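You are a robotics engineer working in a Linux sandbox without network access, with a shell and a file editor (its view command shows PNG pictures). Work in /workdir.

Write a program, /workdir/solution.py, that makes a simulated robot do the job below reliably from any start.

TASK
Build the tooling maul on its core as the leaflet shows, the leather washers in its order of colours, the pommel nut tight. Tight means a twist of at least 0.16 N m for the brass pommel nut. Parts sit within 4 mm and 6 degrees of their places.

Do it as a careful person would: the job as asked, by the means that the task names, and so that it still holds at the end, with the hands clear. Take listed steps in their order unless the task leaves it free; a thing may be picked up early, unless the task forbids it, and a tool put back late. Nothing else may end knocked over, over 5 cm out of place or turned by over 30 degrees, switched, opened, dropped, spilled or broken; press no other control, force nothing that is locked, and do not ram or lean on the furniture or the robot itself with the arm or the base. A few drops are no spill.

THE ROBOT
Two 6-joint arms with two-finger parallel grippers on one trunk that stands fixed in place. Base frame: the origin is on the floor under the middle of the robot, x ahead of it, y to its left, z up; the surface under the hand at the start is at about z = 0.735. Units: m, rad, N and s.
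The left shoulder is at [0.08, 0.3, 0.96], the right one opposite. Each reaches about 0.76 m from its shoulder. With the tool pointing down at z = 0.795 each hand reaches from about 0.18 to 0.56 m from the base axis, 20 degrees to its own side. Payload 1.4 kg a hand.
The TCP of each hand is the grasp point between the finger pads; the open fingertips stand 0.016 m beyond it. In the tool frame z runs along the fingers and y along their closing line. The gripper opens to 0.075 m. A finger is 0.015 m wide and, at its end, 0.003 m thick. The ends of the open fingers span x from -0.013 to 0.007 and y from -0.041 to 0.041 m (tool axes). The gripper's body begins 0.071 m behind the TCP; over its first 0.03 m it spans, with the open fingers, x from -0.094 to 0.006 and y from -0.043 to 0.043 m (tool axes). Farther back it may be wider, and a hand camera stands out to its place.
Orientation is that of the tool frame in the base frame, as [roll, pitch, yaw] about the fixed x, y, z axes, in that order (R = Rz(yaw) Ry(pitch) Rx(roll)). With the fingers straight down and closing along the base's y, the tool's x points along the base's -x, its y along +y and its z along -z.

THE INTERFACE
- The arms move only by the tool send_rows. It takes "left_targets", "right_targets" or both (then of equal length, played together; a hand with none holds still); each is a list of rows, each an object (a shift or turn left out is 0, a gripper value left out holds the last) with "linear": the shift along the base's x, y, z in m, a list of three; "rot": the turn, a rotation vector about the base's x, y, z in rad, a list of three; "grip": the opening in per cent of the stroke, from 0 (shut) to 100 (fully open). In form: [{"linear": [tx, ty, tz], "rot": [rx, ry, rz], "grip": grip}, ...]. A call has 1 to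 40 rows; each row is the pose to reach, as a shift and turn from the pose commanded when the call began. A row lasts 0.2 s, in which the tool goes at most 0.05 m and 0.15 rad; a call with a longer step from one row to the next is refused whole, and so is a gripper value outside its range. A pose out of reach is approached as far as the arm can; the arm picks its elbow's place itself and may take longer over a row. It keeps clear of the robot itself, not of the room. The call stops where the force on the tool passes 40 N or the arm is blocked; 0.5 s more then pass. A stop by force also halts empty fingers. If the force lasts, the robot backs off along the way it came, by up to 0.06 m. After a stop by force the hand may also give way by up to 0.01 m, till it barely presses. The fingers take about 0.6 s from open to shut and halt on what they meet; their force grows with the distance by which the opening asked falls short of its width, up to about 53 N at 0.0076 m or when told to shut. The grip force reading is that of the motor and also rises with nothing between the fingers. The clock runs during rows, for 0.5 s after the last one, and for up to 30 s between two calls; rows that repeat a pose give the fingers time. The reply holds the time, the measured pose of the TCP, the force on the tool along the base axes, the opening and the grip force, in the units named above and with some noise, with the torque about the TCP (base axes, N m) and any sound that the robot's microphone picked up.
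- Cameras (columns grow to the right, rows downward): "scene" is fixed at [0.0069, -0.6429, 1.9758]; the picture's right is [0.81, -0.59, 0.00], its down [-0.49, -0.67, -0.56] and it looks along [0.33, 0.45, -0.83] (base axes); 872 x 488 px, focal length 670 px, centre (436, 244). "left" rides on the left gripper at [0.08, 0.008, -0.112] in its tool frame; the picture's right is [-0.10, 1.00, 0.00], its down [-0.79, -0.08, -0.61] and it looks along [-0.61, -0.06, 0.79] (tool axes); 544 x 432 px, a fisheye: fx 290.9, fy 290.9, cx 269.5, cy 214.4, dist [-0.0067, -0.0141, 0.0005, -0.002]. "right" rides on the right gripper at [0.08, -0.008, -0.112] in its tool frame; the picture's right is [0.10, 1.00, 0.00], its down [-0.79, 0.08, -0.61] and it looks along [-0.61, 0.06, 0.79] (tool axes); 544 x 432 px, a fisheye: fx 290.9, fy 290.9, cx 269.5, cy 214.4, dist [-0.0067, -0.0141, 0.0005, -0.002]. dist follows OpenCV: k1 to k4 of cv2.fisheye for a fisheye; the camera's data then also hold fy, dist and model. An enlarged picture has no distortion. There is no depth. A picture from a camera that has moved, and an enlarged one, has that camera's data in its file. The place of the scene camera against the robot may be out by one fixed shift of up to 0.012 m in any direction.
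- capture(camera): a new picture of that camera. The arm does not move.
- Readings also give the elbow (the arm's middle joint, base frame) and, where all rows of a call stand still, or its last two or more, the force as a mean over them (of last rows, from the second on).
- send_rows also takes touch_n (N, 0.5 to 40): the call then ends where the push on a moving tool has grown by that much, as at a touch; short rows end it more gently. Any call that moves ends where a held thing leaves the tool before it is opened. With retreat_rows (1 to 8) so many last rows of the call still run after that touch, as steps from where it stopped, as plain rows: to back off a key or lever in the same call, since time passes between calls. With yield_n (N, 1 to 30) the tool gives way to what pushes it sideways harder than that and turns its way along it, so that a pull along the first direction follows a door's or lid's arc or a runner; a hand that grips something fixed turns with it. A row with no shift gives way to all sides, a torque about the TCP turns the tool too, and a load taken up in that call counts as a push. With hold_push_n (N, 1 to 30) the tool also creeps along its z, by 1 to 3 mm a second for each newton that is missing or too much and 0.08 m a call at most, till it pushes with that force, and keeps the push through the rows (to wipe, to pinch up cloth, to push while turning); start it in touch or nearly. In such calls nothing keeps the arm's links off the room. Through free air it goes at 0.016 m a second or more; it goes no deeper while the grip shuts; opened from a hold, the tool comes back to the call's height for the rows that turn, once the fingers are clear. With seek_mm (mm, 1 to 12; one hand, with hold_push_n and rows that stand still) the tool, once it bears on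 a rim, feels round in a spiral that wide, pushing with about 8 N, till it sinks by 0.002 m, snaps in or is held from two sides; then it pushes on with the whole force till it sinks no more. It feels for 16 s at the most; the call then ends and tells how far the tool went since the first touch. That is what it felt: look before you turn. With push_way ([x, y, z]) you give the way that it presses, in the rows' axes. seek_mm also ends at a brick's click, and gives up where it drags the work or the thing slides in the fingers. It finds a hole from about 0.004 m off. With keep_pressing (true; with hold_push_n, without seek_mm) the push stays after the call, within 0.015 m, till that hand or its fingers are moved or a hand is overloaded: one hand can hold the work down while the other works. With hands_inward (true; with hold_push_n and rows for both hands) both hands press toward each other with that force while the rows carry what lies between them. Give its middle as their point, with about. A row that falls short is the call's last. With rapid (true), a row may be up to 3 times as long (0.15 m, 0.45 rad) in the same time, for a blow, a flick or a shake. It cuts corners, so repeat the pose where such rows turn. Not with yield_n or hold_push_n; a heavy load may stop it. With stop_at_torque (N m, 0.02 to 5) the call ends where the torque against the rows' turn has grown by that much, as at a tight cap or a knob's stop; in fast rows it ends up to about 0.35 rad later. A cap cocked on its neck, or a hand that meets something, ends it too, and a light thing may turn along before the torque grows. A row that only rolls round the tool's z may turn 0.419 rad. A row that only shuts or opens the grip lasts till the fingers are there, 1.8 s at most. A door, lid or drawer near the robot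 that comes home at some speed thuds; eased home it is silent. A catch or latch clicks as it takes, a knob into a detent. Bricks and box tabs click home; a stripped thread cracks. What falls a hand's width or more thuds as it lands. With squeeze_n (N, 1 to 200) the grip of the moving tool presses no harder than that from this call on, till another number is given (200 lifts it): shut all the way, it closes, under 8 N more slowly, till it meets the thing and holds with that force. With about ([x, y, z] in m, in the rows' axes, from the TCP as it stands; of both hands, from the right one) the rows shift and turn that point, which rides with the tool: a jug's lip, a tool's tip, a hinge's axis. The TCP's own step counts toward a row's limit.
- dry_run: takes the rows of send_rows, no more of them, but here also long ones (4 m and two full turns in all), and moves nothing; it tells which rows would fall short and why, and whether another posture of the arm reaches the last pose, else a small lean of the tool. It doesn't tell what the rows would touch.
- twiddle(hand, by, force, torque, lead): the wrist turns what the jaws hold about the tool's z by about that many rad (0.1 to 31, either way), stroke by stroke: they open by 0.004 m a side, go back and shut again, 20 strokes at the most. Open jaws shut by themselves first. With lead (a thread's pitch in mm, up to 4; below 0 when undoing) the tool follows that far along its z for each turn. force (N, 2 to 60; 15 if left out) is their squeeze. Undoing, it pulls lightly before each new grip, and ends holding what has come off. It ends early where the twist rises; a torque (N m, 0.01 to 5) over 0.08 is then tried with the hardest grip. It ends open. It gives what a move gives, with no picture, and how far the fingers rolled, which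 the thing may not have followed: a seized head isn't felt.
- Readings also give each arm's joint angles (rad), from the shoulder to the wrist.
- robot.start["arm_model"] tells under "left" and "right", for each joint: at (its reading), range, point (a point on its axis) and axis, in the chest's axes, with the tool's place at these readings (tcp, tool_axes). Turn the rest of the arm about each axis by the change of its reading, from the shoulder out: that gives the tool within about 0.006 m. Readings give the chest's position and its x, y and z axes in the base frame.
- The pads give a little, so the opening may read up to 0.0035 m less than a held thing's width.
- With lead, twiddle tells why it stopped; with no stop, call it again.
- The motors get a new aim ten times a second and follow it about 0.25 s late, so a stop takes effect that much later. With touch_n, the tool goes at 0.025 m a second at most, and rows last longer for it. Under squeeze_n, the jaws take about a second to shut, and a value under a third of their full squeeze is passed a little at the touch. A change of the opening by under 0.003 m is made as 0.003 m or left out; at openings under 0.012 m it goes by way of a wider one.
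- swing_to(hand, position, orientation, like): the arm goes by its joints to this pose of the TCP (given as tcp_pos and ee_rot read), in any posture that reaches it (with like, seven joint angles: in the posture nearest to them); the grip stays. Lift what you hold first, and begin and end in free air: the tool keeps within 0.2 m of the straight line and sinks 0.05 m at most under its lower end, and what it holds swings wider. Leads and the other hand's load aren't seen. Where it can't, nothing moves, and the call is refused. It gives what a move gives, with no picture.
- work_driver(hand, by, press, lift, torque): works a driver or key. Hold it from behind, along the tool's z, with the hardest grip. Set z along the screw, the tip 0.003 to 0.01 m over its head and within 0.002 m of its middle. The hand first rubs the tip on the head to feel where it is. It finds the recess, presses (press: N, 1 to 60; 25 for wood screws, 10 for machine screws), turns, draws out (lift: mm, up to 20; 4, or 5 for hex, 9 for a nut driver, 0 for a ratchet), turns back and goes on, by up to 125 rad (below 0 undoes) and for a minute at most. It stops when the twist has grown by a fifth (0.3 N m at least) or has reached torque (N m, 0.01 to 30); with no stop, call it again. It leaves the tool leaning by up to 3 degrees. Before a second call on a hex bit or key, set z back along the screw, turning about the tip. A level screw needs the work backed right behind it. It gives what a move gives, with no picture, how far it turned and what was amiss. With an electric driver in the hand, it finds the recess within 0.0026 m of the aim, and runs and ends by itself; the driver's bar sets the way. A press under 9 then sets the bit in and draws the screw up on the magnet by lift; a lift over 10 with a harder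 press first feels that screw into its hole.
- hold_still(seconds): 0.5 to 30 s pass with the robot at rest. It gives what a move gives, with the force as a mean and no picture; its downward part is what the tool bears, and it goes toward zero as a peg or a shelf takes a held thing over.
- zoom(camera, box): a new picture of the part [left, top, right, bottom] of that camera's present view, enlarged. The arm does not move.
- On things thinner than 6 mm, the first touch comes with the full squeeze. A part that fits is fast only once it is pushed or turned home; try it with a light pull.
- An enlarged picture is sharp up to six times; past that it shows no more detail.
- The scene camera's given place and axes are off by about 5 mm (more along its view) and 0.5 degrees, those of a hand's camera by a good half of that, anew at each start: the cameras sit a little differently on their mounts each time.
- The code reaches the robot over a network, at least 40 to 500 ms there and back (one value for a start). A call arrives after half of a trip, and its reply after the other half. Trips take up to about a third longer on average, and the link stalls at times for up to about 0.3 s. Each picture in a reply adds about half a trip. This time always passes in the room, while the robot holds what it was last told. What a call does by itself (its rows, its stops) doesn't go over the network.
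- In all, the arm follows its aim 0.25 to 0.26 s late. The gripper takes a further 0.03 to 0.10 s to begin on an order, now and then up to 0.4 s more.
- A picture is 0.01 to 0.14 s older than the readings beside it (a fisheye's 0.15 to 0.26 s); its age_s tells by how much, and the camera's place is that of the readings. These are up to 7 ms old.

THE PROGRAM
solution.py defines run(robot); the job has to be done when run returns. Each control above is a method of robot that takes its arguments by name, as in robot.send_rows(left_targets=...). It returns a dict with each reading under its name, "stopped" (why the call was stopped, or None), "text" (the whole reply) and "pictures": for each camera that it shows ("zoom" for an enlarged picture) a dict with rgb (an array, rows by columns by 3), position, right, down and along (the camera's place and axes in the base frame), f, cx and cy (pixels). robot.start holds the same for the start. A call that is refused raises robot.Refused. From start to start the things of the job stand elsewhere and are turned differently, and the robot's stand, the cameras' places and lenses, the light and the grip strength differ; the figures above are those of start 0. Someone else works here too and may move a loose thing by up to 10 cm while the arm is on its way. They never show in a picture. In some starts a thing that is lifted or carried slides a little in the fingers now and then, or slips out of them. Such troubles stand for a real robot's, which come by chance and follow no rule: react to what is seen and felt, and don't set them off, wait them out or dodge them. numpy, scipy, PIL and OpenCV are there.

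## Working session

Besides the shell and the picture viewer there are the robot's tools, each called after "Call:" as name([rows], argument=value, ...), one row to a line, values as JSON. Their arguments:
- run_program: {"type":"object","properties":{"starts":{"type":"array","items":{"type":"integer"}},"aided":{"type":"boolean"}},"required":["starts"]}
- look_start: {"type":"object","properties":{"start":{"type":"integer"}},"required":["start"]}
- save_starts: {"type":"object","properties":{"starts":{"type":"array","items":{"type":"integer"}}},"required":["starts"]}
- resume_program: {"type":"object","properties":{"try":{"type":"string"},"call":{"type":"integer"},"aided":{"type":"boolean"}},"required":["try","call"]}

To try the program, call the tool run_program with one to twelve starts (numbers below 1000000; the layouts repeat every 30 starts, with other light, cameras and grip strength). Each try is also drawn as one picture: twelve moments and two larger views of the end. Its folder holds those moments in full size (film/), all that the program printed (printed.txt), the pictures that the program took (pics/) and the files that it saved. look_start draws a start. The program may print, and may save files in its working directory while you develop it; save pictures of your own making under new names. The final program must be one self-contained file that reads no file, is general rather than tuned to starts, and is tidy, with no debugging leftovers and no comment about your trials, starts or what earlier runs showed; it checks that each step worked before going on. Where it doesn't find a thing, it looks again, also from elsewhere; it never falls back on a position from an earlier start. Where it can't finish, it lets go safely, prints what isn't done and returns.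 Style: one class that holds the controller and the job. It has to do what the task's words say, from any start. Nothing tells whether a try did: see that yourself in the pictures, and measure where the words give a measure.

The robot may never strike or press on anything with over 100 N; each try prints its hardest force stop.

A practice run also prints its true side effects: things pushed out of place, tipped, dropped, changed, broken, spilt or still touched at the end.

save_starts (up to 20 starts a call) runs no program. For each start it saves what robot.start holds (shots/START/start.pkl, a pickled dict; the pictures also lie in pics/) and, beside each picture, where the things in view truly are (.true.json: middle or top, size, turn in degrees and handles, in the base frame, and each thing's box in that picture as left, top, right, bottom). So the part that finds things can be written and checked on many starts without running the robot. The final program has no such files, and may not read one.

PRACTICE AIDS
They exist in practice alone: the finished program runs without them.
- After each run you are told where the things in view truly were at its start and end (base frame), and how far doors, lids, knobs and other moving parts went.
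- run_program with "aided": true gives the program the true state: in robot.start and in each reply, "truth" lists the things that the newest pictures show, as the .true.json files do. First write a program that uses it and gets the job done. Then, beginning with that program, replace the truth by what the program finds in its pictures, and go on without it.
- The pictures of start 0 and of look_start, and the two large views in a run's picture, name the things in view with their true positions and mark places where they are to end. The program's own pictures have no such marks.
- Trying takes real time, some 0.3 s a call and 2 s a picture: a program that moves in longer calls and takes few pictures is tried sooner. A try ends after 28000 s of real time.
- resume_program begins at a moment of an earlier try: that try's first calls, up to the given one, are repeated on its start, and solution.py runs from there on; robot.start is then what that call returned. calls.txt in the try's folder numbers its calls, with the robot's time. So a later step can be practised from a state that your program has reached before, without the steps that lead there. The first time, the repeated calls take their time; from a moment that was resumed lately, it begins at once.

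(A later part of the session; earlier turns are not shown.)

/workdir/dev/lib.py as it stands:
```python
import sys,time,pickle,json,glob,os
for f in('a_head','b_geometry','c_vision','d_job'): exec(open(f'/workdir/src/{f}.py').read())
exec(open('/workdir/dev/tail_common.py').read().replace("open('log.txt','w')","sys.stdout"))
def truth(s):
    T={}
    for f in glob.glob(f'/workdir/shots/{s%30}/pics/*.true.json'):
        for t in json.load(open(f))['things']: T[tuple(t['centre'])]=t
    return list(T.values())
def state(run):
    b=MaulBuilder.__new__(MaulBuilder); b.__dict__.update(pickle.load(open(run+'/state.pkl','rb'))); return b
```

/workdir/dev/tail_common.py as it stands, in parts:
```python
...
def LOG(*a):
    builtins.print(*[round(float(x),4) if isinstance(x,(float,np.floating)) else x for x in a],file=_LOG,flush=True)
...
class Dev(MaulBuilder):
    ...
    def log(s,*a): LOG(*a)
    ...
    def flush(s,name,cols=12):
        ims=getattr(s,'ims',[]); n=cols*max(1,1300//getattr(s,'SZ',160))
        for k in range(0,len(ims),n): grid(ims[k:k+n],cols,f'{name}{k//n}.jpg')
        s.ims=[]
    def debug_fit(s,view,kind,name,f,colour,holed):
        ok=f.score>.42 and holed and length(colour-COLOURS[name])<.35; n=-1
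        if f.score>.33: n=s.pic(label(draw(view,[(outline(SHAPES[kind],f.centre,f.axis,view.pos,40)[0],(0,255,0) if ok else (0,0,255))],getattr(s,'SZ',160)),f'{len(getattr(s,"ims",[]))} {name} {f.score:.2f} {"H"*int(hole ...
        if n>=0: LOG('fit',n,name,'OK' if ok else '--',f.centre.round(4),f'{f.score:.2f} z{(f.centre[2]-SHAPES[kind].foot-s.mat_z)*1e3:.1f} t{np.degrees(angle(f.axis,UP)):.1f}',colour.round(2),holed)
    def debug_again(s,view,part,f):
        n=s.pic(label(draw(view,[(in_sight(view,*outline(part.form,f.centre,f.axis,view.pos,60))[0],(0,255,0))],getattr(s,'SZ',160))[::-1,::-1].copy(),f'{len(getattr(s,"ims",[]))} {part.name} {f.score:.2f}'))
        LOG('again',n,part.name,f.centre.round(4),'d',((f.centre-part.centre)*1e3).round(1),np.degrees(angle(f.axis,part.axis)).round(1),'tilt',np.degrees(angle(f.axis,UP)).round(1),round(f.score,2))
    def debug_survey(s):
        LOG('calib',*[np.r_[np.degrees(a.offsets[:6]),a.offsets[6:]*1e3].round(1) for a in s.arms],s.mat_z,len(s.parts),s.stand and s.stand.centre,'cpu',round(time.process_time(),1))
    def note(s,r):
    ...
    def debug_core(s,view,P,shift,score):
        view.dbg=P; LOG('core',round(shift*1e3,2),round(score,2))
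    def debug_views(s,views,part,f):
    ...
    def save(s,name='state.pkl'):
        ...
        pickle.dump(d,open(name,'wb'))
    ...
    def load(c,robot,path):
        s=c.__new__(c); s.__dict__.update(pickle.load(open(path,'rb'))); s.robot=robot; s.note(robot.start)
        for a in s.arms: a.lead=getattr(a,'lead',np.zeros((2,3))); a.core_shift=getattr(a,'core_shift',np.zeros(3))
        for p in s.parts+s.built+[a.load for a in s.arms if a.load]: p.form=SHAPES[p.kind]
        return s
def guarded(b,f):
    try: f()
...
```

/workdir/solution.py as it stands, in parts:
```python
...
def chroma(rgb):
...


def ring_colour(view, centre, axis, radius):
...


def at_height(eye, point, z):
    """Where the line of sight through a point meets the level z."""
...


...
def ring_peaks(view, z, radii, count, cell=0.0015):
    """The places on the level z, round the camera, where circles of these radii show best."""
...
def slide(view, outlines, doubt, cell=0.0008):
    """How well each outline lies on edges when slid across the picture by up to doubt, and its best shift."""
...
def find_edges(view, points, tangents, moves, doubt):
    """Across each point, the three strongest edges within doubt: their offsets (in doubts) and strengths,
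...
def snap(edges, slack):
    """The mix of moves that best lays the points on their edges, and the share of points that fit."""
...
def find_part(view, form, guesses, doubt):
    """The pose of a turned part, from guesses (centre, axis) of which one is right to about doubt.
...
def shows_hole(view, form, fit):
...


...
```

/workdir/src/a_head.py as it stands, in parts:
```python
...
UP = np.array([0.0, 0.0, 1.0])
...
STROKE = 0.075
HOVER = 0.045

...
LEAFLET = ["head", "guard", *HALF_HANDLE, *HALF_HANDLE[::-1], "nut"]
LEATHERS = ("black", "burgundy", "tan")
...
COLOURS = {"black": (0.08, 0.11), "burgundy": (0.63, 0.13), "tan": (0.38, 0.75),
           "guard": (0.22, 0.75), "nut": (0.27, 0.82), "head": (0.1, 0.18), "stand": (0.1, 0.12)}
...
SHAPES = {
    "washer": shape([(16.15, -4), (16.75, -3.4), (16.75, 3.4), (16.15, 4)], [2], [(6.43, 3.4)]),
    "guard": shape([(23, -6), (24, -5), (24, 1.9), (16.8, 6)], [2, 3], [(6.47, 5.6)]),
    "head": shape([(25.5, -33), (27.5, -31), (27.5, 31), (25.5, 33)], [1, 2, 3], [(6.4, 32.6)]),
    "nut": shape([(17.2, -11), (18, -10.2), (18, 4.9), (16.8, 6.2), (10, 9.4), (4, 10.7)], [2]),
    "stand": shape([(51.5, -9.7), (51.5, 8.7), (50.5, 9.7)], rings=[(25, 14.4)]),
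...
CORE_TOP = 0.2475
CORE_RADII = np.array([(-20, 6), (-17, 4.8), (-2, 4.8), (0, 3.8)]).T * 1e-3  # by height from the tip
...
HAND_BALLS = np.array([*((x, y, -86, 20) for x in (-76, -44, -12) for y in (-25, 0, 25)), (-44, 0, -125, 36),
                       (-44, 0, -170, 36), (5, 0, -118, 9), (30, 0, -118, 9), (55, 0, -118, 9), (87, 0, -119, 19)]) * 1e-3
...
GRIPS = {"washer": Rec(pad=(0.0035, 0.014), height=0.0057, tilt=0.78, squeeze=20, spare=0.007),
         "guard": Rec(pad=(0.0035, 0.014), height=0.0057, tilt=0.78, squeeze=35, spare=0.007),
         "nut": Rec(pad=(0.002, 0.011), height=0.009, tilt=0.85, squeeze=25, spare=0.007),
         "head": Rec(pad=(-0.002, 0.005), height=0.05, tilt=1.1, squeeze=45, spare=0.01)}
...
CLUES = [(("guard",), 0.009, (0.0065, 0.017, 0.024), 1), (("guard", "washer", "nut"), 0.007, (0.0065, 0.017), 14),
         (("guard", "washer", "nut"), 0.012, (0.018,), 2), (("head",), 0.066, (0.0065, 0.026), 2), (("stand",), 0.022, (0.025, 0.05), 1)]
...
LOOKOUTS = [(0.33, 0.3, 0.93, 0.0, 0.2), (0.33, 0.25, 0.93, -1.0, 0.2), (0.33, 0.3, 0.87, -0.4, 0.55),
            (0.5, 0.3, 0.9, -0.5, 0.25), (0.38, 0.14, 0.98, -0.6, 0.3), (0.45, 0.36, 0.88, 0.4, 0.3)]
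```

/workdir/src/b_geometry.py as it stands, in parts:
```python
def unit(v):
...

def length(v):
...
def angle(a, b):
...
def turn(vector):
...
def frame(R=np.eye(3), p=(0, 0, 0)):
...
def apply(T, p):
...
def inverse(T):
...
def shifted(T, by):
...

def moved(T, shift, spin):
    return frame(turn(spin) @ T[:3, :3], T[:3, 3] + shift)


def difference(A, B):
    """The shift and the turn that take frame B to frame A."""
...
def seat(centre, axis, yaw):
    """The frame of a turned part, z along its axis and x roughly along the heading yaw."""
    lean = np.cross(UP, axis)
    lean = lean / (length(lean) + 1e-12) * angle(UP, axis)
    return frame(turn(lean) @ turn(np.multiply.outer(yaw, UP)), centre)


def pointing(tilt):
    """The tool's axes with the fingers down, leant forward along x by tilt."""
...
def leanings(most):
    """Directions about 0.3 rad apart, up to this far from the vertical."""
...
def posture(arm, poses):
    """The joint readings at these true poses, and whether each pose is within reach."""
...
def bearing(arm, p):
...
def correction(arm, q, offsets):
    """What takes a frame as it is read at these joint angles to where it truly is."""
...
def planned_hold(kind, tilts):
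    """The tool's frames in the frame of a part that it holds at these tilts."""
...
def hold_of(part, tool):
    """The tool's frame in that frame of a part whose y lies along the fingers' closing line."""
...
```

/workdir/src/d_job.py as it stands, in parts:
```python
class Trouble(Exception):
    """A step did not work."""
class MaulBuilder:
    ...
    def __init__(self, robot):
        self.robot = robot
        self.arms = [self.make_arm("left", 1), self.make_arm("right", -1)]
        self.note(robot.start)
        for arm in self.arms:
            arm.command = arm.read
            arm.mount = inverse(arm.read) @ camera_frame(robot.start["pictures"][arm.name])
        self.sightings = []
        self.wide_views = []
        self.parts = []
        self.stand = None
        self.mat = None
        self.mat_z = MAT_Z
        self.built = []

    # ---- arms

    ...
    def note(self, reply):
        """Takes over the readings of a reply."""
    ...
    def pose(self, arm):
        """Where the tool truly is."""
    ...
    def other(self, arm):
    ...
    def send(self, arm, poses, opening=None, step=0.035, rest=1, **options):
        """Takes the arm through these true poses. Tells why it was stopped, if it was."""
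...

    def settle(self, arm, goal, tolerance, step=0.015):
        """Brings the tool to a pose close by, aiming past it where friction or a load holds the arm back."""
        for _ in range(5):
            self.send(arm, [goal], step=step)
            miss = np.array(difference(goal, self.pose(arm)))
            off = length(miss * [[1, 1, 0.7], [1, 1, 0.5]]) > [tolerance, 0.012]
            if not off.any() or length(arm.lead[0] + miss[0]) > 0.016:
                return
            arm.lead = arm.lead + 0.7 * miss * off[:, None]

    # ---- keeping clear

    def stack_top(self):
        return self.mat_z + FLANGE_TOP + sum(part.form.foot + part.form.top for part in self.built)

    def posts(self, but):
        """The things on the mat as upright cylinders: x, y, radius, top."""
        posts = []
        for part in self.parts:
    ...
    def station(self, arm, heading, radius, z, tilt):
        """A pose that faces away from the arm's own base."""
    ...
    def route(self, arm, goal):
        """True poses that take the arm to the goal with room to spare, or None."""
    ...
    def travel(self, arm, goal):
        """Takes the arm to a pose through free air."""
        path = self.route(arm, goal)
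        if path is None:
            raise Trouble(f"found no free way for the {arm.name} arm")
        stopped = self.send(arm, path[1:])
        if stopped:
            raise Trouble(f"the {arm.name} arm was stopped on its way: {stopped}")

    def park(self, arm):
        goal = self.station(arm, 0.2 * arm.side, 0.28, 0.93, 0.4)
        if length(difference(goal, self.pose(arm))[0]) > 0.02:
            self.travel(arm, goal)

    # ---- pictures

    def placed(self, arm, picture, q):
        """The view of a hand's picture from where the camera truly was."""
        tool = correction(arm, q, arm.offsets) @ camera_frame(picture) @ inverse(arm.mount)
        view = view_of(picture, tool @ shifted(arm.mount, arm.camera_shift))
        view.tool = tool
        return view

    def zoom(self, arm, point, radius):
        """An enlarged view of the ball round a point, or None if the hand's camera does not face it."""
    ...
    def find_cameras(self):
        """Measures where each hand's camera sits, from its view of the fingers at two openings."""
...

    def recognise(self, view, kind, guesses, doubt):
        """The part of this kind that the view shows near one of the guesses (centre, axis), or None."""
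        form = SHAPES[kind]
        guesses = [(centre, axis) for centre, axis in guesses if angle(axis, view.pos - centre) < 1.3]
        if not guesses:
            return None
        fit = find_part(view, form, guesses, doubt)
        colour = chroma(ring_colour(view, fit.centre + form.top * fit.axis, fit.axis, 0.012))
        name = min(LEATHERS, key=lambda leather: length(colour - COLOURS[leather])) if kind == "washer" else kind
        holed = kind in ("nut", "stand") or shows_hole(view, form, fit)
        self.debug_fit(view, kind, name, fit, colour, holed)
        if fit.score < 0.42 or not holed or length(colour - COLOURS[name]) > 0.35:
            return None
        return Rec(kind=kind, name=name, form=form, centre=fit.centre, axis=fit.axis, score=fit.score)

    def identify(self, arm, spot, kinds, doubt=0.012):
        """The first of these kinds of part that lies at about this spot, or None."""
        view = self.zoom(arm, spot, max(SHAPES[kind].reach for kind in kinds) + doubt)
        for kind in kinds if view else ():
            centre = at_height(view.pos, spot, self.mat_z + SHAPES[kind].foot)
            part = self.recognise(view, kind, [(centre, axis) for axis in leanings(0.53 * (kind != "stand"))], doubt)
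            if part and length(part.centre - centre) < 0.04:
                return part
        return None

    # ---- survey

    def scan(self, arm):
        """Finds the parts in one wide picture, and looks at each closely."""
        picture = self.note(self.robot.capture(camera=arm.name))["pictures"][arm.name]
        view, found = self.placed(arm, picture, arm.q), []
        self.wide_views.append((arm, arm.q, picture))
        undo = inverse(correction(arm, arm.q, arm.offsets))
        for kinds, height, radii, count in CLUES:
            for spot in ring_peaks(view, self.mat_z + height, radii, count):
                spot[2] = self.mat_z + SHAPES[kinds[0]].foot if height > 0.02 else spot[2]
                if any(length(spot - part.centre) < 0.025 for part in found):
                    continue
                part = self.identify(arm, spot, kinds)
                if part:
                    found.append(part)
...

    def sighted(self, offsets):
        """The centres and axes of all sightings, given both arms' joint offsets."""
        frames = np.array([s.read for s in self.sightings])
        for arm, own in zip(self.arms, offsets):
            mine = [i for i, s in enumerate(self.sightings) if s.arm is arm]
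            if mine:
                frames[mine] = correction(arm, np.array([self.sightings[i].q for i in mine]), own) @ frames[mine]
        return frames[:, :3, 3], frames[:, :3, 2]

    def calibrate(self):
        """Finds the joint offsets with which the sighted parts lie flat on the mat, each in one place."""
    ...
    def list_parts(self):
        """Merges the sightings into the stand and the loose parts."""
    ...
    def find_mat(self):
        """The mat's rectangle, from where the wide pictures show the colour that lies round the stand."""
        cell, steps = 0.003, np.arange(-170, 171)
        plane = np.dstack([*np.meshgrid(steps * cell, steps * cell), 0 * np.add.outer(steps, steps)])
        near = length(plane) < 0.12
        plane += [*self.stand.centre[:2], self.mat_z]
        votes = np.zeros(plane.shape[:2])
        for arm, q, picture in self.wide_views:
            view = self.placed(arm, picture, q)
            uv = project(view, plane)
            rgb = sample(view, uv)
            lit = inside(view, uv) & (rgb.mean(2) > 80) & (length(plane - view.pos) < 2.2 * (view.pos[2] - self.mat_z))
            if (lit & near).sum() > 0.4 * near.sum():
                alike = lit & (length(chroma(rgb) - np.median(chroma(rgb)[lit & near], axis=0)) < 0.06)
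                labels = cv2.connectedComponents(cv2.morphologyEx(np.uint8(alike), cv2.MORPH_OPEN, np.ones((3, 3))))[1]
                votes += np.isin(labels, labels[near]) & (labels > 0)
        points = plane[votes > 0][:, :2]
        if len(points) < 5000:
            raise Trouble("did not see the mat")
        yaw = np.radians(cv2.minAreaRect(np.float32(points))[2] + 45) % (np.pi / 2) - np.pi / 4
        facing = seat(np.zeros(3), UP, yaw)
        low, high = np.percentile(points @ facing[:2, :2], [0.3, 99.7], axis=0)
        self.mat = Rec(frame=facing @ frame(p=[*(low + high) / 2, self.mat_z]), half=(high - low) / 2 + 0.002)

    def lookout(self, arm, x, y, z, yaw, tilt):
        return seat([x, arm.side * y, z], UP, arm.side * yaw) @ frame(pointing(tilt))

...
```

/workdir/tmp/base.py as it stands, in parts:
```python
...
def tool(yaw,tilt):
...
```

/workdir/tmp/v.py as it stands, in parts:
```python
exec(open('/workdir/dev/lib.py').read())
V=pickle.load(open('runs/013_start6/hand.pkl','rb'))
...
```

View /workdir/runs/018_start10/ids0.jpg

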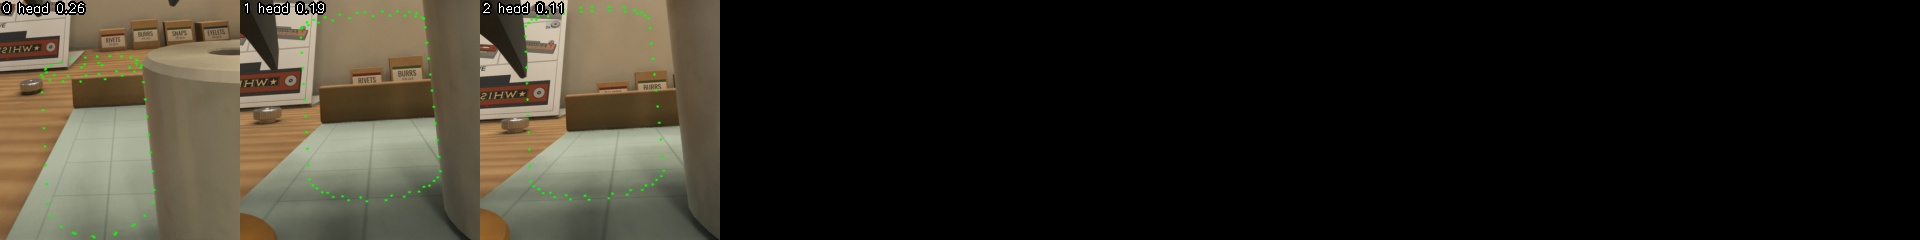

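```bash
cd /workdir
sed -n '/# ---- picking up/,$p' src/d_job.py | head -100
```

```text
    # ---- picking up

    def core(self, height):
        """The point of the core's axis at this height over its tip."""
        return np.r_[self.stand.centre[:2], self.mat_z + CORE_TOP + height]

    def over_core(self, arm, form, holds):
        """The tool's poses that hold a part clear over the core's tip, with the arm facing it."""
        return seat(self.core(form.reach + 0.012), UP, bearing(arm, self.core(0))) @ holds

    def plan_grasp(self, part):
        """The best arm, yaw and tilt for taking a part, preferring those with which it can go straight on the core."""
        grip, plans = GRIPS[part.kind], []
        tilts, turns = np.radians(np.arange(0, 71, 5)), np.radians(np.arange(-90, 91, 10))
        holds = planned_hold(part.kind, tilts)
        for arm in self.arms:
            usable = posture(arm, shifted(self.over_core(arm, part.form, holds), UP * 0.01))[1]
            yaws = bearing(arm, part.centre) + turns
            grasps = (seat(part.centre, part.axis, yaws)[:, None] @ holds).reshape(-1, 4, 4)
            room = self.room(arm, grasps, 2 * (part.form.radius + grip.spare), but=part)
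            for lift in (0.02, HOVER):
                fine = np.flatnonzero(room > 0)
                if len(fine):
                    above = shifted(grasps[fine], part.axis * lift)
                    room[fine] = np.minimum(room[fine], self.room(arm, above, 2 * (part.form.radius + grip.spare), but=part))
            for i in np.flatnonzero(room > 0):
                y, t = divmod(i, len(tilts))
                cost = (abs(tilts[t] - grip.tilt) * 2 + turns[y] ** 2 + 0.003 / (room[i] + 0.001) + 10 * (not usable[t])
                        + length((part.centre - arm.points[0])[:2]))
                plans.append(Rec(cost=cost, arm=arm, yaw=yaws[y], hold=holds[t], usable=usable[t], room=room[i], tilt=tilts[t]))
        return min(plans, key=lambda plan: plan.cost, default=None)

    def look_again(self, arm, part, doubt):
        """Corrects a part's pose by a close look. Tells whether it was there."""
        view = self.zoom(arm, part.centre, part.form.reach + doubt)
        if not view:
            return False
        seen = find_part(view, part.form, [(part.centre, part.axis)], doubt)
        self.debug_again(view, part, seen)
        if seen.score < 0.25:
            return False
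        part.centre, part.axis = seen.centre, seen.axis
        part.hold = hold_of(part, view.tool)
        return True

    def carried(self, arm):
        """Sets the held part's pose from that of the tool."""
        part = arm.load
        where = self.pose(arm) @ inverse(part.hold)
        part.centre, part.axis = where[:3, 3], where[:3, 2]
        return part

    def pick(self, part, plan):
        arm, grip = plan.arm, GRIPS[part.kind]
        self.log("pick", part.name, part.centre, arm.name, np.degrees([plan.yaw - bearing(arm, part.centre), plan.tilt]), plan.room, plan.usable)
        self.park(self.other(arm))
        self.grip(arm, 2 * (part.form.radius + grip.spare))
        self.travel(arm, shifted(seat(part.centre, part.axis, plan.yaw) @ plan.hold, part.axis * HOVER))
        if not self.look_again(arm, part, 0.012):
            raise Trouble(f"the {part.name} is no longer where it was")
        self.settle(arm, shifted(seat(part.centre, part.axis, plan.yaw) @ plan.hold, part.axis * 0.01), 0.001)
        self.look_again(arm, part, 0.004)
        self.send(arm, [seat(part.centre, part.axis, plan.yaw) @ plan.hold], step=0.003)
        self.look_again(arm, part, 0.004)
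        self.log("hold error", (difference(part.hold, plan.hold)[0] * 1e3), np.degrees(difference(part.hold, plan.hold)[1]))
        self.grip(arm, 0, squeeze_n=grip.squeeze)
        if abs(arm.opening - 2 * part.form.radius + 0.001) > 0.004:
            raise Trouble(f"the fingers missed the {part.name}")
        self.parts = [other for other in self.parts if other is not part]
        arm.load = part
        self.settle(arm, shifted(self.pose(arm), UP * HOVER), 0.003)
        if not self.look_again(arm, self.carried(arm), 0.006):
            raise Trouble(f"the {part.name} slipped")
        self.log("hold error", (difference(part.hold, plan.hold)[0] * 1e3), np.degrees(difference(part.hold, plan.hold)[1]))

    # ---- putting on the core

    def watch_core(self, arm, z):
        """Puts a hand where its camera has a side view of the core at this height."""
        out = self.core(0) - arm.points[0]
        self.grip(arm, STROKE)
        self.travel(arm, self.station(arm, bearing(arm, self.core(0)), length(out[:2]) - 0.17, z + 0.01, 0.85))

    def core_in(self, view, side):
        """How far to the side of its known place the core shows in a view."""
        heights = np.linspace(max(self.stack_top() - self.core(0)[2] + 0.003, -0.04), -0.004, 24)
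        radii = np.interp(heights, *CORE_RADII)[:, None]
        axis = self.core(0) + heights[:, None] * UP
        points, tangents = np.vstack([axis - radii * side, axis + radii * side]), np.tile(UP, (48, 1))
        shift = slide(view, [(points, tangents)], 0.006, 0.0004)[1][0] @ side
        for reach in (0.001, 0.0006):
            step, score = snap([find_edges(view, points + shift * side, tangents, [side], reach)], [0.01])
            shift += step[0]
        self.debug_core(view, points + shift * side, shift, score)
        return shift

    def sight_over_core(self, arm):
        """Measures with the cameras of both hands how far the held part's foot is beside the core, and its lean."""
        part = self.carried(arm)
        low, high = self.core(-0.03), part.centre + part.form.top * UP
```

```bash
cd /workdir && python3 - <<'EOF'
s=open('src/d_job.py').read()
i,j=s.index("    # ---- pictures"),s.index("    # ---- picking up")
d,e=s[:i],s[i:j]
old=d[d.index("    def settle("):d.index("    # ---- keeping clear")]
d=d.replace(old,'''    def move(self, arm, poses, **options):
        stopped = self.send(arm, poses, **options)
        if stopped:
            raise Trouble(f"the {arm.name} arm was stopped: {stopped}")

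    def settle(self, arm, goal, tolerance):
        """Brings the tool to a pose close by, aiming past it where friction or a load holds the arm back."""
        for _ in range(5):
            self.move(arm, [goal], step=0.012)
            miss = np.array(difference(goal, self.pose(arm)))
            if length(arm.lead[0] + miss[0]) > (0.018 if arm.load else 0.008):
                raise Trouble(f"something is in the way of the {arm.name} hand")
            off = length(miss * [[1, 1, 0.7], [1, 1, 0.5]]) > [tolerance, 0.012]
            if not off.any():
                return
            arm.lead = arm.lead + 0.7 * miss * off[:, None]

''')
d=d.replace('''        stopped = self.send(arm, path[1:])
        if stopped:
            raise Trouble(f"the {arm.name} arm was stopped on its way: {stopped}")
''','''        self.move(arm, path[1:])
''')
d=d.replace("        self.built = []\n","        self.built = []\n        self.setbacks = 0\n")
open('src/d_arms.py','w').write(d.rstrip()+"\n\n")

old=e[e.index("    def recognise("):e.index("    def sighted(")]
e=e.replace(old,'''    def recognise(self, view, kind, guesses, doubt):
        """The part of this kind that the view shows near one of the guesses (centre, axis), or None."""
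        form = SHAPES[kind]
        fit = find_part(view, form, guesses, doubt)
        colour = chroma(ring_colour(view, fit.centre + form.top * fit.axis, fit.axis, 0.012))
        name = min(LEATHERS, key=lambda leather: length(colour - COLOURS[leather])) if kind == "washer" else kind
        holed = kind in ("nut", "stand") or shows_hole(view, form, fit)
        self.debug_fit(view, kind, name, fit, colour, holed)
        if fit.score < 0.42 or not holed or length(colour - COLOURS[name]) > 0.35:
            return None
        return Rec(kind=kind, name=name, form=form, centre=fit.centre, axis=fit.axis, score=fit.score)

    def identify(self, arm, spot, kinds, doubt=0.012):
        """The first of these kinds of part that lies at about this spot, or None."""
        view = self.zoom(arm, spot, max(SHAPES[kind].reach for kind in kinds) + doubt)
        for kind in kinds if view else ():
            centre = at_height(view.pos, spot, self.mat_z + SHAPES[kind].foot)
            guesses = [(centre, axis) for axis in leanings(0.53 * (kind != "stand")) if angle(axis, view.pos - centre) < 1.3]
            part = guesses and self.recognise(view, kind, guesses, doubt)
            if part and length(part.centre - centre) < 0.04:
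                return part
        return None

    def scan(self, arm, wanted=lambda spot: True):
        """Takes a wide picture and looks closely at each wanted spot that may be a part. Gives the picture and the parts."""
        picture = self.note(self.robot.capture(camera=arm.name))["pictures"][arm.name]
        view, found = self.placed(arm, picture, arm.q), []
        for kinds, height, radii, count in CLUES:
            for spot in ring_peaks(view, self.mat_z + height, radii, count):
                spot[2] = self.mat_z + SHAPES[kinds[0]].foot if height > 0.02 else spot[2]
                if wanted(spot) and all(length(spot - part.centre) > 0.025 for part in found):
                    found += filter(None, [self.identify(arm, spot, kinds)])
        return picture, found

    def look_for_more(self, arm, near, within):
        """Adds the parts round a place that are not yet known."""
        def unknown(spot):
            known = [part.centre for part in [*self.parts, self.stand]]
            return length((spot - near)[:2]) < within and length((spot - known)[:, :2]).min() > 0.02

        for part in self.scan(arm, unknown)[1]:
            if part.kind != "stand" and unknown(part.centre) and abs(part.centre[2] - part.form.foot - self.mat_z) < 0.014:
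                self.log("NEW", part.name, part.centre)
                self.parts.append(part)

    # ---- survey

''')
old=e[e.index("    def lookout("):]
e=e.replace(old,'''    def visit(self, arm, x, y, z, yaw, tilt):
        """Takes the arm to a lookout. Tells whether there was a free way."""
        path = self.route(arm, seat([x, arm.side * y, z], UP, arm.side * yaw) @ frame(pointing(tilt)))
        if path is not None:
            self.move(arm, path[1:], rest=2)
        return path is not None

    def survey(self):
        """Looks over the mat from all lookouts, for the joint offsets and the places of all things."""
        for place in LOOKOUTS:
            for arm in self.arms:
                if self.visit(arm, *place):
                    picture, found = self.scan(arm)
                    self.wide_views.append((arm, arm.q, picture))
                    undo = inverse(correction(arm, arm.q, arm.offsets))
                    self.sightings += [Rec(kind=part.kind, name=part.name, score=part.score, arm=arm, q=arm.q,
                                           read=undo @ seat(part.centre, part.axis, 0.0)) for part in found]
            if self.sightings:
                self.calibrate()
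                self.list_parts()
            if self.stand:
                self.find_mat()
            self.debug_survey()
        if not self.mat:
            raise Trouble("did not find the stand on its mat")

    def search(self, name):
        """Looks over the mat until a part of this name is found."""
        for place in LOOKOUTS:
            for arm in self.arms:
                if any(part.name == name for part in self.parts):
                    return
                if self.visit(arm, *place):
                    self.look_for_more(arm, self.stand.centre, 0.6)
        if not any(part.name == name for part in self.parts):
            raise Trouble(f"did not find the {name}")

''')
e=e.replace('''        if len(points) < 5000:
            raise Trouble("did not see the mat")
''','''        if len(points) < 5000:
            return
''')
open('src/e_find.py','w').write(e)
EOF
rm src/d_job.py
cat > src/f_pick.py <<'EOF'
    # ---- picking up

    def core(self, height):
        """The point of the core's axis at this height over its tip."""
        return np.r_[self.stand.centre[:2], self.mat_z + CORE_TOP + height]

    def over_core(self, arm, form, holds):
        """The tool's poses that hold a part clear over the core's tip, with the arm facing it."""
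        return seat(self.core(form.reach + 0.012), UP, bearing(arm, self.core(0))) @ holds

    def usable(self, arm, form, holds):
        """For each hold, whether the arm can put a part so held on the core."""
        return posture(arm, shifted(self.over_core(arm, form, holds), UP * 0.01))[1]

    def clearance(self, arm, poses, opening, but=None):
        """The least room on the way down to each of these poses."""
        room = self.room(arm, poses, opening, but)
        for height in (0.02, HOVER):
            fine = room > 0
            if fine.any():
                room[fine] = np.minimum(room[fine], self.room(arm, above(poses[fine], height), opening, but))
        return room

    def plan_grasp(self, part):
        """The best arm, yaw and tilt for taking a part, preferring those with which it can go straight on the core.

        After a setback another yaw is preferred."""
        grip, plans = GRIPS[part.kind], []
        tilts, turns = np.radians(np.arange(0, 71, 5)), np.radians(np.arange(-90, 91, 10))
        holds = planned_hold(part.kind, tilts)
        for arm in self.arms:
            usable = self.usable(arm, part.form, holds)
            yaws = bearing(arm, part.centre) + turns
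            grasps = (seat(part.centre, part.axis, yaws)[:, None] @ holds).reshape(-1, 4, 4)
            room = self.clearance(arm, grasps, 2 * (part.form.radius + grip.spare), but=part)
            for i in np.flatnonzero(room > 0):
                y, t = divmod(i, len(tilts))
                cost = (abs(tilts[t] - grip.tilt) * 2 + (turns[y] - 0.6 * np.sin(2 * (self.setbacks // 2))) ** 2
                        + 0.003 / (room[i] + 0.001) + 10 * (not usable[t]) + length((part.centre - arm.points[0])[:2]))
                plans.append(Rec(cost=cost, part=part, arm=arm, yaw=yaws[y], hold=holds[t], room=room[i], tilt=tilts[t]))
        return min(plans, key=lambda plan: plan.cost, default=None)

    def look_again(self, arm, part, doubt):
        """Corrects a part's pose by a close look. Tells whether it was there."""
        view = self.zoom(arm, part.centre, part.form.reach + doubt)
        seen = view and find_part(view, part.form, [(part.centre, part.axis)], doubt)
        self.debug_again(view, part, seen)
        if not seen or seen.score < 0.3:
            return False
        part.centre, part.axis = seen.centre, seen.axis
        return True

    def carried(self, arm):
        """Sets the held part's pose from that of the tool."""
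        part = arm.load
        where = self.pose(arm) @ inverse(part.hold)
        part.centre, part.axis = where[:3, 3], where[:3, 2]
        return part

    def holds(self, arm, part):
        return abs(arm.opening - 2 * part.form.radius + 0.001) < 0.004

    def check_hold(self, arm):
        """Measures how the part sits in the fingers."""
        part = self.carried(arm)
        if not self.holds(arm, part):
            raise Trouble(f"the {part.name} slipped out of the fingers")
        if self.look_again(arm, part, 0.008):
            part.hold = hold_of(part, self.pose(arm))

    def forget(self, part):
        self.parts = [other for other in self.parts if other is not part]

    def pick(self, plan):
        arm, part = plan.arm, plan.part
        grip = GRIPS[part.kind]
        self.log("PICK", part.name, part.centre, arm.name, np.degrees([plan.yaw - bearing(arm, part.centre), plan.tilt]), plan.room, plan.cost)

        def grasp():
            return seat(part.centre, part.axis, plan.yaw) @ plan.hold

        self.park(self.other(arm))
        self.grip(arm, 2 * (part.form.radius + grip.spare))
        self.travel(arm, above(grasp(), HOVER))
        view = self.zoom(arm, part.centre, part.form.reach + 0.012)
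        seen = view and self.recognise(view, part.kind, [(part.centre, part.axis)], 0.012)
        if not seen or seen.name != part.name:
            self.forget(part)
            raise Trouble(f"the {part.name} is no longer where it was")
        part.centre, part.axis = seen.centre, seen.axis
        self.look_for_more(arm, part.centre, 0.08)
        if self.clearance(arm, grasp()[None], arm.opening, but=part)[0] < -0.003:
            raise Trouble(f"there is no room to take the {part.name} as planned")
        self.settle(arm, above(grasp(), 0.012), 0.001)
        if not self.look_again(arm, part, 0.005):
            raise Trouble(f"lost sight of the {part.name}")
        self.move(arm, [grasp()], step=0.003)
        self.look_again(arm, part, 0.004)
        part.hold = hold_of(part, self.pose(arm))
        self.log("hold error", (difference(part.hold, plan.hold)[0] * 1e3), np.degrees(difference(part.hold, plan.hold)[1]))
        self.grip(arm, 0, squeeze_n=grip.squeeze)
        if not self.holds(arm, part):
            raise Trouble(f"the fingers missed the {part.name}")
        self.forget(part)
        arm.load = part
        self.settle(arm, above(self.pose(arm), 0.04), 0.003)
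        self.check_hold(arm)
        self.log("hold error", (difference(part.hold, plan.hold)[0] * 1e3), np.degrees(difference(part.hold, plan.hold)[1]))

    def let_go(self, arm):
        """Opens the fingers a little, where the tool is."""
        part, arm.load, arm.lead = self.carried(arm), None, np.zeros((2, 3))
        self.send(arm, [self.pose(arm)], 2 * (part.form.radius + GRIPS[part.kind].spare), rest=3)
        return part

    def put_down(self, arm):
        """Lays the held part flat on the nearest roomy place of the mat."""
        part = self.carried(arm)
        grid = np.mgrid[-0.08:0.081:0.02, -0.28:0.281:0.02, 0:1].reshape(3, -1).T
        spots = apply(self.mat.frame, grid) + UP * part.form.foot
        posts = self.posts(None)
        free = (length(spots[:, None, :2] - posts[:, :2]) - posts[:, 2]).min(1) - part.form.radius
        out = length((spots - arm.points[0])[:, :2])
        cost = length(spots - part.centre) * 0.1 - np.minimum(free, 0.04) + np.maximum(np.abs(out - 0.45) - 0.1, 0)
        spots = spots[np.argsort(cost)[:40]]
        poses = seat(spots, UP, bearing(arm, spots)) @ part.hold
        arm.load = None
        fine = self.clearance(arm, shifted(poses, UP * 0.004), 2 * (part.form.radius + GRIPS[part.kind].spare)) > 0
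        arm.load = part
        if not fine.any():
            raise Trouble(f"found no place to put the {part.name} down")
        goal = poses[fine.argmax()]
        self.log("PUT DOWN", spots[fine.argmax()])
        self.travel(arm, above(goal, HOVER))
        self.settle(arm, above(goal, 0.012), 0.002)
        self.send(arm, [above(goal, -0.001)], step=0.003)
        self.parts.append(self.let_go(arm))
        self.move(arm, [above(self.pose(arm), HOVER)], step=0.015)

    def fetch(self, name):
        """Takes a part of this name, held so that it can go on the core. Gives the arm that has it."""
        for _ in range(4):
            self.search(name)
            plans = [plan for part in self.parts if part.name == name and (plan := self.plan_grasp(part))]
            if not plans:
                raise Trouble(f"cannot get at the {name}")
            plan = min(plans, key=lambda plan: plan.cost)
            self.pick(plan)
            if self.usable(plan.arm, plan.part.form, plan.part.hold[None])[0]:
                return plan.arm
            self.put_down(plan.arm)
        raise Trouble(f"got no good hold on the {name}")

EOF
cat > src/g_core.py <<'EOF'
    # ---- putting on the core

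    def watch_core(self, arm, z):
        """Puts a hand where its camera has a side view of the core at this height."""
        out = self.core(0) - arm.points[0]
        self.travel(arm, self.station(arm, bearing(arm, self.core(0)), length(out[:2]) - 0.17, z + 0.01, 0.85))
        if arm.opening < 0.045:
            self.grip(arm, 0.06)

    def core_in(self, view, side):
        """How far to the side of its known place the core shows in a view."""
        heights = np.linspace(max(self.stack_top() - self.core(0)[2] + 0.003, -0.04), -0.004, 24)
        radii = np.interp(heights, *CORE_RADII)[:, None]
        axis = self.core(0) + heights[:, None] * UP
        points, tangents = np.vstack([axis - radii * side, axis + radii * side]), np.tile(UP, (48, 1))
        shift = slide(view, [(points, tangents)], 0.006, 0.0004)[1][0] @ side
        for reach in (0.001, 0.0006):
            step, score = snap([find_edges(view, points + shift * side, tangents, [side], reach)], [0.01])
            shift += step[0]
        self.debug_core(view, points + shift * side, shift, score)
        return shift

    def sight_over_core(self, arm):
        """Measures with the cameras of both hands how the held part sits, and how far its foot is beside the core."""
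        part = self.carried(arm)
        low, high = self.core(-0.03), part.centre + part.form.top * UP
        radius = max(length(high - low) / 2, part.form.radius) + 0.008
        sides, answers = [], []
        for hand in (arm, self.other(arm)):
            view = self.zoom(hand, (low + high) / 2, radius)
            side = unit(np.cross(UP, self.core(0) - view.pos))
            fit = find_part(view, part.form, [(part.centre, part.axis)], 0.006)
            foot = fit.centre - part.form.foot * fit.axis - self.core(0)
            sides.append(side[:2])
            answers.append([foot @ side - self.core_in(view, side), fit.axis @ side])
            self.debug_views([view], part, fit)
            if hand is arm:
                part.centre = fit.centre
        miss, lean = np.c_[np.linalg.solve(sides, answers).T, [0, 0]]
        self.log("lean", np.degrees(lean[:2]), np.degrees(part.axis[:2]))
        part.axis = unit(UP + lean)
        part.hold = hold_of(part, self.pose(arm))
        return miss

    def on_core(self, arm, yaw, height):
        """The tool's pose that has the held part upright on the core, its foot at this height over the tip."""
        return seat(self.core(height + arm.load.form.foot) + arm.core_shift, UP, yaw) @ arm.load.hold

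    def line_up(self, arm, yaw):
        """Brings the held part upright over the core's tip."""
        part = arm.load
        for _ in range(6):
            self.settle(arm, self.on_core(arm, yaw, 0.008), 0.001)
            miss = self.sight_over_core(arm)
            arm.core_shift = (part.centre - part.form.foot * part.axis - miss - self.core(0)) * [1, 1, 0]
            self.log("line up", miss * 1e3, arm.core_shift * 1e3, arm.lead[0] * 1e3)
            if length(miss) < 0.0013 and angle(part.axis, UP) < 0.035:
                return
        raise Trouble(f"could not line the {part.name} up with the core")

    def bring_over_core(self, arm):
        self.travel(arm, self.over_core(arm, arm.load.form, arm.load.hold))
        self.check_hold(arm)
        self.watch_core(self.other(arm), self.core(0)[2])

    def thread(self, arm):
        """Puts the held part on the core, takes it down as far as the hand can go, and lets it slide home."""
        part, yaw = arm.load, bearing(arm, self.core(0))
        self.bring_over_core(arm)
        self.line_up(arm, yaw)
        self.move(arm, [self.on_core(arm, yaw, -0.01)], step=0.005)
        miss = self.sight_over_core(arm)
        depth = self.core(part.form.foot)[2] - part.centre[2]
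        self.log("entered", depth * 1e3, miss * 1e3, np.degrees(angle(part.axis, UP)))
        if depth < 0.005 or length(miss) > 0.004:
            self.move(arm, [shifted(self.pose(arm), UP * 0.025)], step=0.01)
            raise Trouble(f"the {part.name} did not go on the core")
        balls = apply(part.hold, HAND_BALLS[:, :3]) + UP * part.form.foot
        over = length(balls[:, :2]) < HAND_BALLS[:, 3] + 0.009
        home = self.stack_top() - self.core(0)[2]
        lowest = (0.006 + HAND_BALLS[over, 3] - balls[over, 2]).max(initial=home + 0.002)
        self.log("lowest", lowest, home)
        if lowest < -0.012:
            self.send(arm, [self.on_core(arm, yaw, lowest)], step=0.01, touch_n=15)
        self.let_go(arm)
        part.centre, part.axis = self.core(home + part.form.foot), UP
        self.built.append(part)
        self.move(arm, [shifted(self.pose(arm), turn(UP * yaw) @ [-0.07, 0, 0.02])], step=0.02)
        self.look_again(arm, part, 0.004)

EOF
cat > src/h_main.py <<'EOF'
    # ---- the job

    def recover(self):
        """Frees both hands after a setback."""
        for arm in self.arms:
            if arm.load and not self.holds(arm, arm.load):
                arm.load = None
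            if arm.load:
                self.put_down(arm)
                continue
            arm.lead = np.zeros((2, 3))
            self.send(arm, [self.pose(arm)], max(arm.opening + 0.01, 0.045), rest=3)
            low = self.mat_z + 0.09 - self.pose(arm)[2, 3]
            if low > 0:
                self.send(arm, [above(self.pose(arm), low)], step=0.015)

    def build(self, count=len(LEAFLET)):
        while len(self.built) < count:
            try:
                arm = self.fetch(LEAFLET[len(self.built)])
                self.thread(arm)
                self.setbacks = 0
                self.log("BUILT", len(self.built), "call", self.calls, "cpu", time.process_time())
            except Trouble as trouble:
                self.log("TROUBLE", trouble)
                self.setbacks += 1
                if self.setbacks > 5:
                    raise
                self.recover()
EOF
python3 - <<'EOF'
p='/workdir/src/b_geometry.py'; s=open(p).read()
s=s.replace('''def moved(''','''def above(tool, height):
    """The tool raised by this much, square to the fingers' closing line."""
    across = tool[..., :3, 1]
    return shifted(tool, height * unit(UP - across * across[..., 2:]))


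def moved(''')
s=s.replace('''    lean = lean / (length(lean) + 1e-12) * angle(UP, axis)''','''    lean = lean / (length(lean) + 1e-12) * angle(UP, axis)''')
open(p,'w').write(s)
p='/workdir/src/a_head.py'; s=open(p).read()
s=s.replace("HOVER = 0.045","HOVER = 0.065")
open(p,'w').write(s)
p='/workdir/dev/tail_common.py'; s=open(p).read()
s=s.replace("    def debug_again(s,view,part,f):\n","    def debug_again(s,view,part,f):\n        if not view: return LOG('again: no view')\n")
s=s.replace("s.note(robot.start)\n","s.note(robot.start); s.setbacks=0\n")
s=s.replace("s.stand and s.stand.centre,","s.stand and s.stand.centre,s.mat and (s.mat.frame[:2,3],s.mat.half),")
open(p,'w').write(s)
p='/workdir/dev/lib.py'; s=open(p).read()
s=s.replace("for f in('a_head','b_geometry','c_vision','d_job'): exec(open(f'/workdir/src/{f}.py').read())","exec(''.join(open(f).read() for f in sorted(glob.glob('/workdir/src/*.py'))))")
open(p,'w').write(s)
EOF
cat > build.sh <<'EOF'
#!/bin/bash
cd /workdir; cat src/*.py > solution.py
if [ -n "$1" ]; then cat dev/tail_common.py dev/$1.py >> solution.py; fi
python3 -m py_compile solution.py
EOF
cat > dev/t_stack.py <<'EOF'
def run(robot):
    b=Dev(robot)
    def job():
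        b.find_cameras(); b.survey(); b.flush('survey'); b.save(); LOG('SAVED at call',b.calls); b.SZ=240
        for p in b.parts: LOG('part',p.name,p.centre,round(np.degrees(angle(p.axis,UP))),p.n,p.score)
        b.build(18)
        LOG(b.last['text'], list(b.last))
    guarded(b,job)
EOF
./build.sh t_stack
```

```text
(no output)
```

Call:
run_program(starts=[10])

```text
start 10: the program ran to its end; ended at 1307 s after 1193 calls; force stops 1, the hardest at 40 N; side effects: none; picture: runs/019_start10/film.png
truly, at the start (base frame, m): cream maul head middle [0.579, 0.283, 0.777], turned 81.0 degrees; brass guard middle [0.337, -0.107, 0.75], turned 14.0 degrees; black leather washer middle [0.631, 0.154, 0.748], turned -124.0 degrees; burgundy leather washer middle [0.532, -0.407, 0.748], turned 76.0 degrees; tan leather washer middle [0.429, 0.314, 0.748], turned -120.0 degrees; tan leather washer middle [0.626, -0.244, 0.748], turned -43.0 degrees; tan leather washer middle [0.494, 0.318, 0.748], turned -3.0 degrees; burgundy leather washer middle [0.648, -0.118, 0.748], turned 8.0 degrees; black leather washer middle [0.463, 0.151, 0.748], turned -116.0 degrees; tan leather washer middle [0.473, 0.051, 0.748], turned -139.0 degrees; tan leather washer middle [0.411, -0.1, 0.748], turned 142.0 degrees; black leather washer middle [0.575, -0.31, 0.748], turned -138.0 degrees; burgundy leather washer middle [0.391, -0.239, 0.748], turned 134.0 degrees; tan leather washer middle [0.622, 0.216, 0.748], turned 112.0 degrees; tan leather washer middle [0.623, -0.02, 0.748], turned -152.0 degrees; tan leather washer middle [0.356, 0.105, 0.748], turned 29.0 degrees
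truly, at the end (base frame, m): cream maul head middle [0.5, -0.043, 0.801], turned 15.0 degrees; brass guard middle [0.5, -0.043, 0.84], turned 10.0 degrees; black leather washer middle [0.5, -0.043, 0.969], turned -151.0 degrees; burgundy leather washer middle [0.501, -0.043, 0.961], turned 140.0 degrees; tan leather washer middle [0.5, -0.043, 0.874], turned 168.0 degrees; tan leather washer middle [0.5, -0.043, 0.937], turned -19.0 degrees; tan leather washer middle [0.5, -0.043, 0.953], turned -60.0 degrees; burgundy leather washer middle [0.5, -0.043, 0.929], turned 31.0 degrees; black leather washer middle [0.5, -0.043, 0.897], turned -134.0 degrees; tan leather washer middle [0.5, -0.043, 0.881], turned -147.0 degrees; tan leather washer middle [0.5, -0.043, 0.866], turned 143.0 degrees; black leather washer middle [0.501, -0.043, 0.921], turned -106.0 degrees; burgundy leather washer middle [0.5, -0.043, 0.889], turned 154.0 degrees; tan leather washer middle [0.5, -0.043, 0.913], turned 75.0 degrees; tan leather washer middle [0.501, -0.043, 0.945], turned -150.0 degrees; tan leather washer middle [0.5, -0.043, 0.905], turned -1.0 degrees
```

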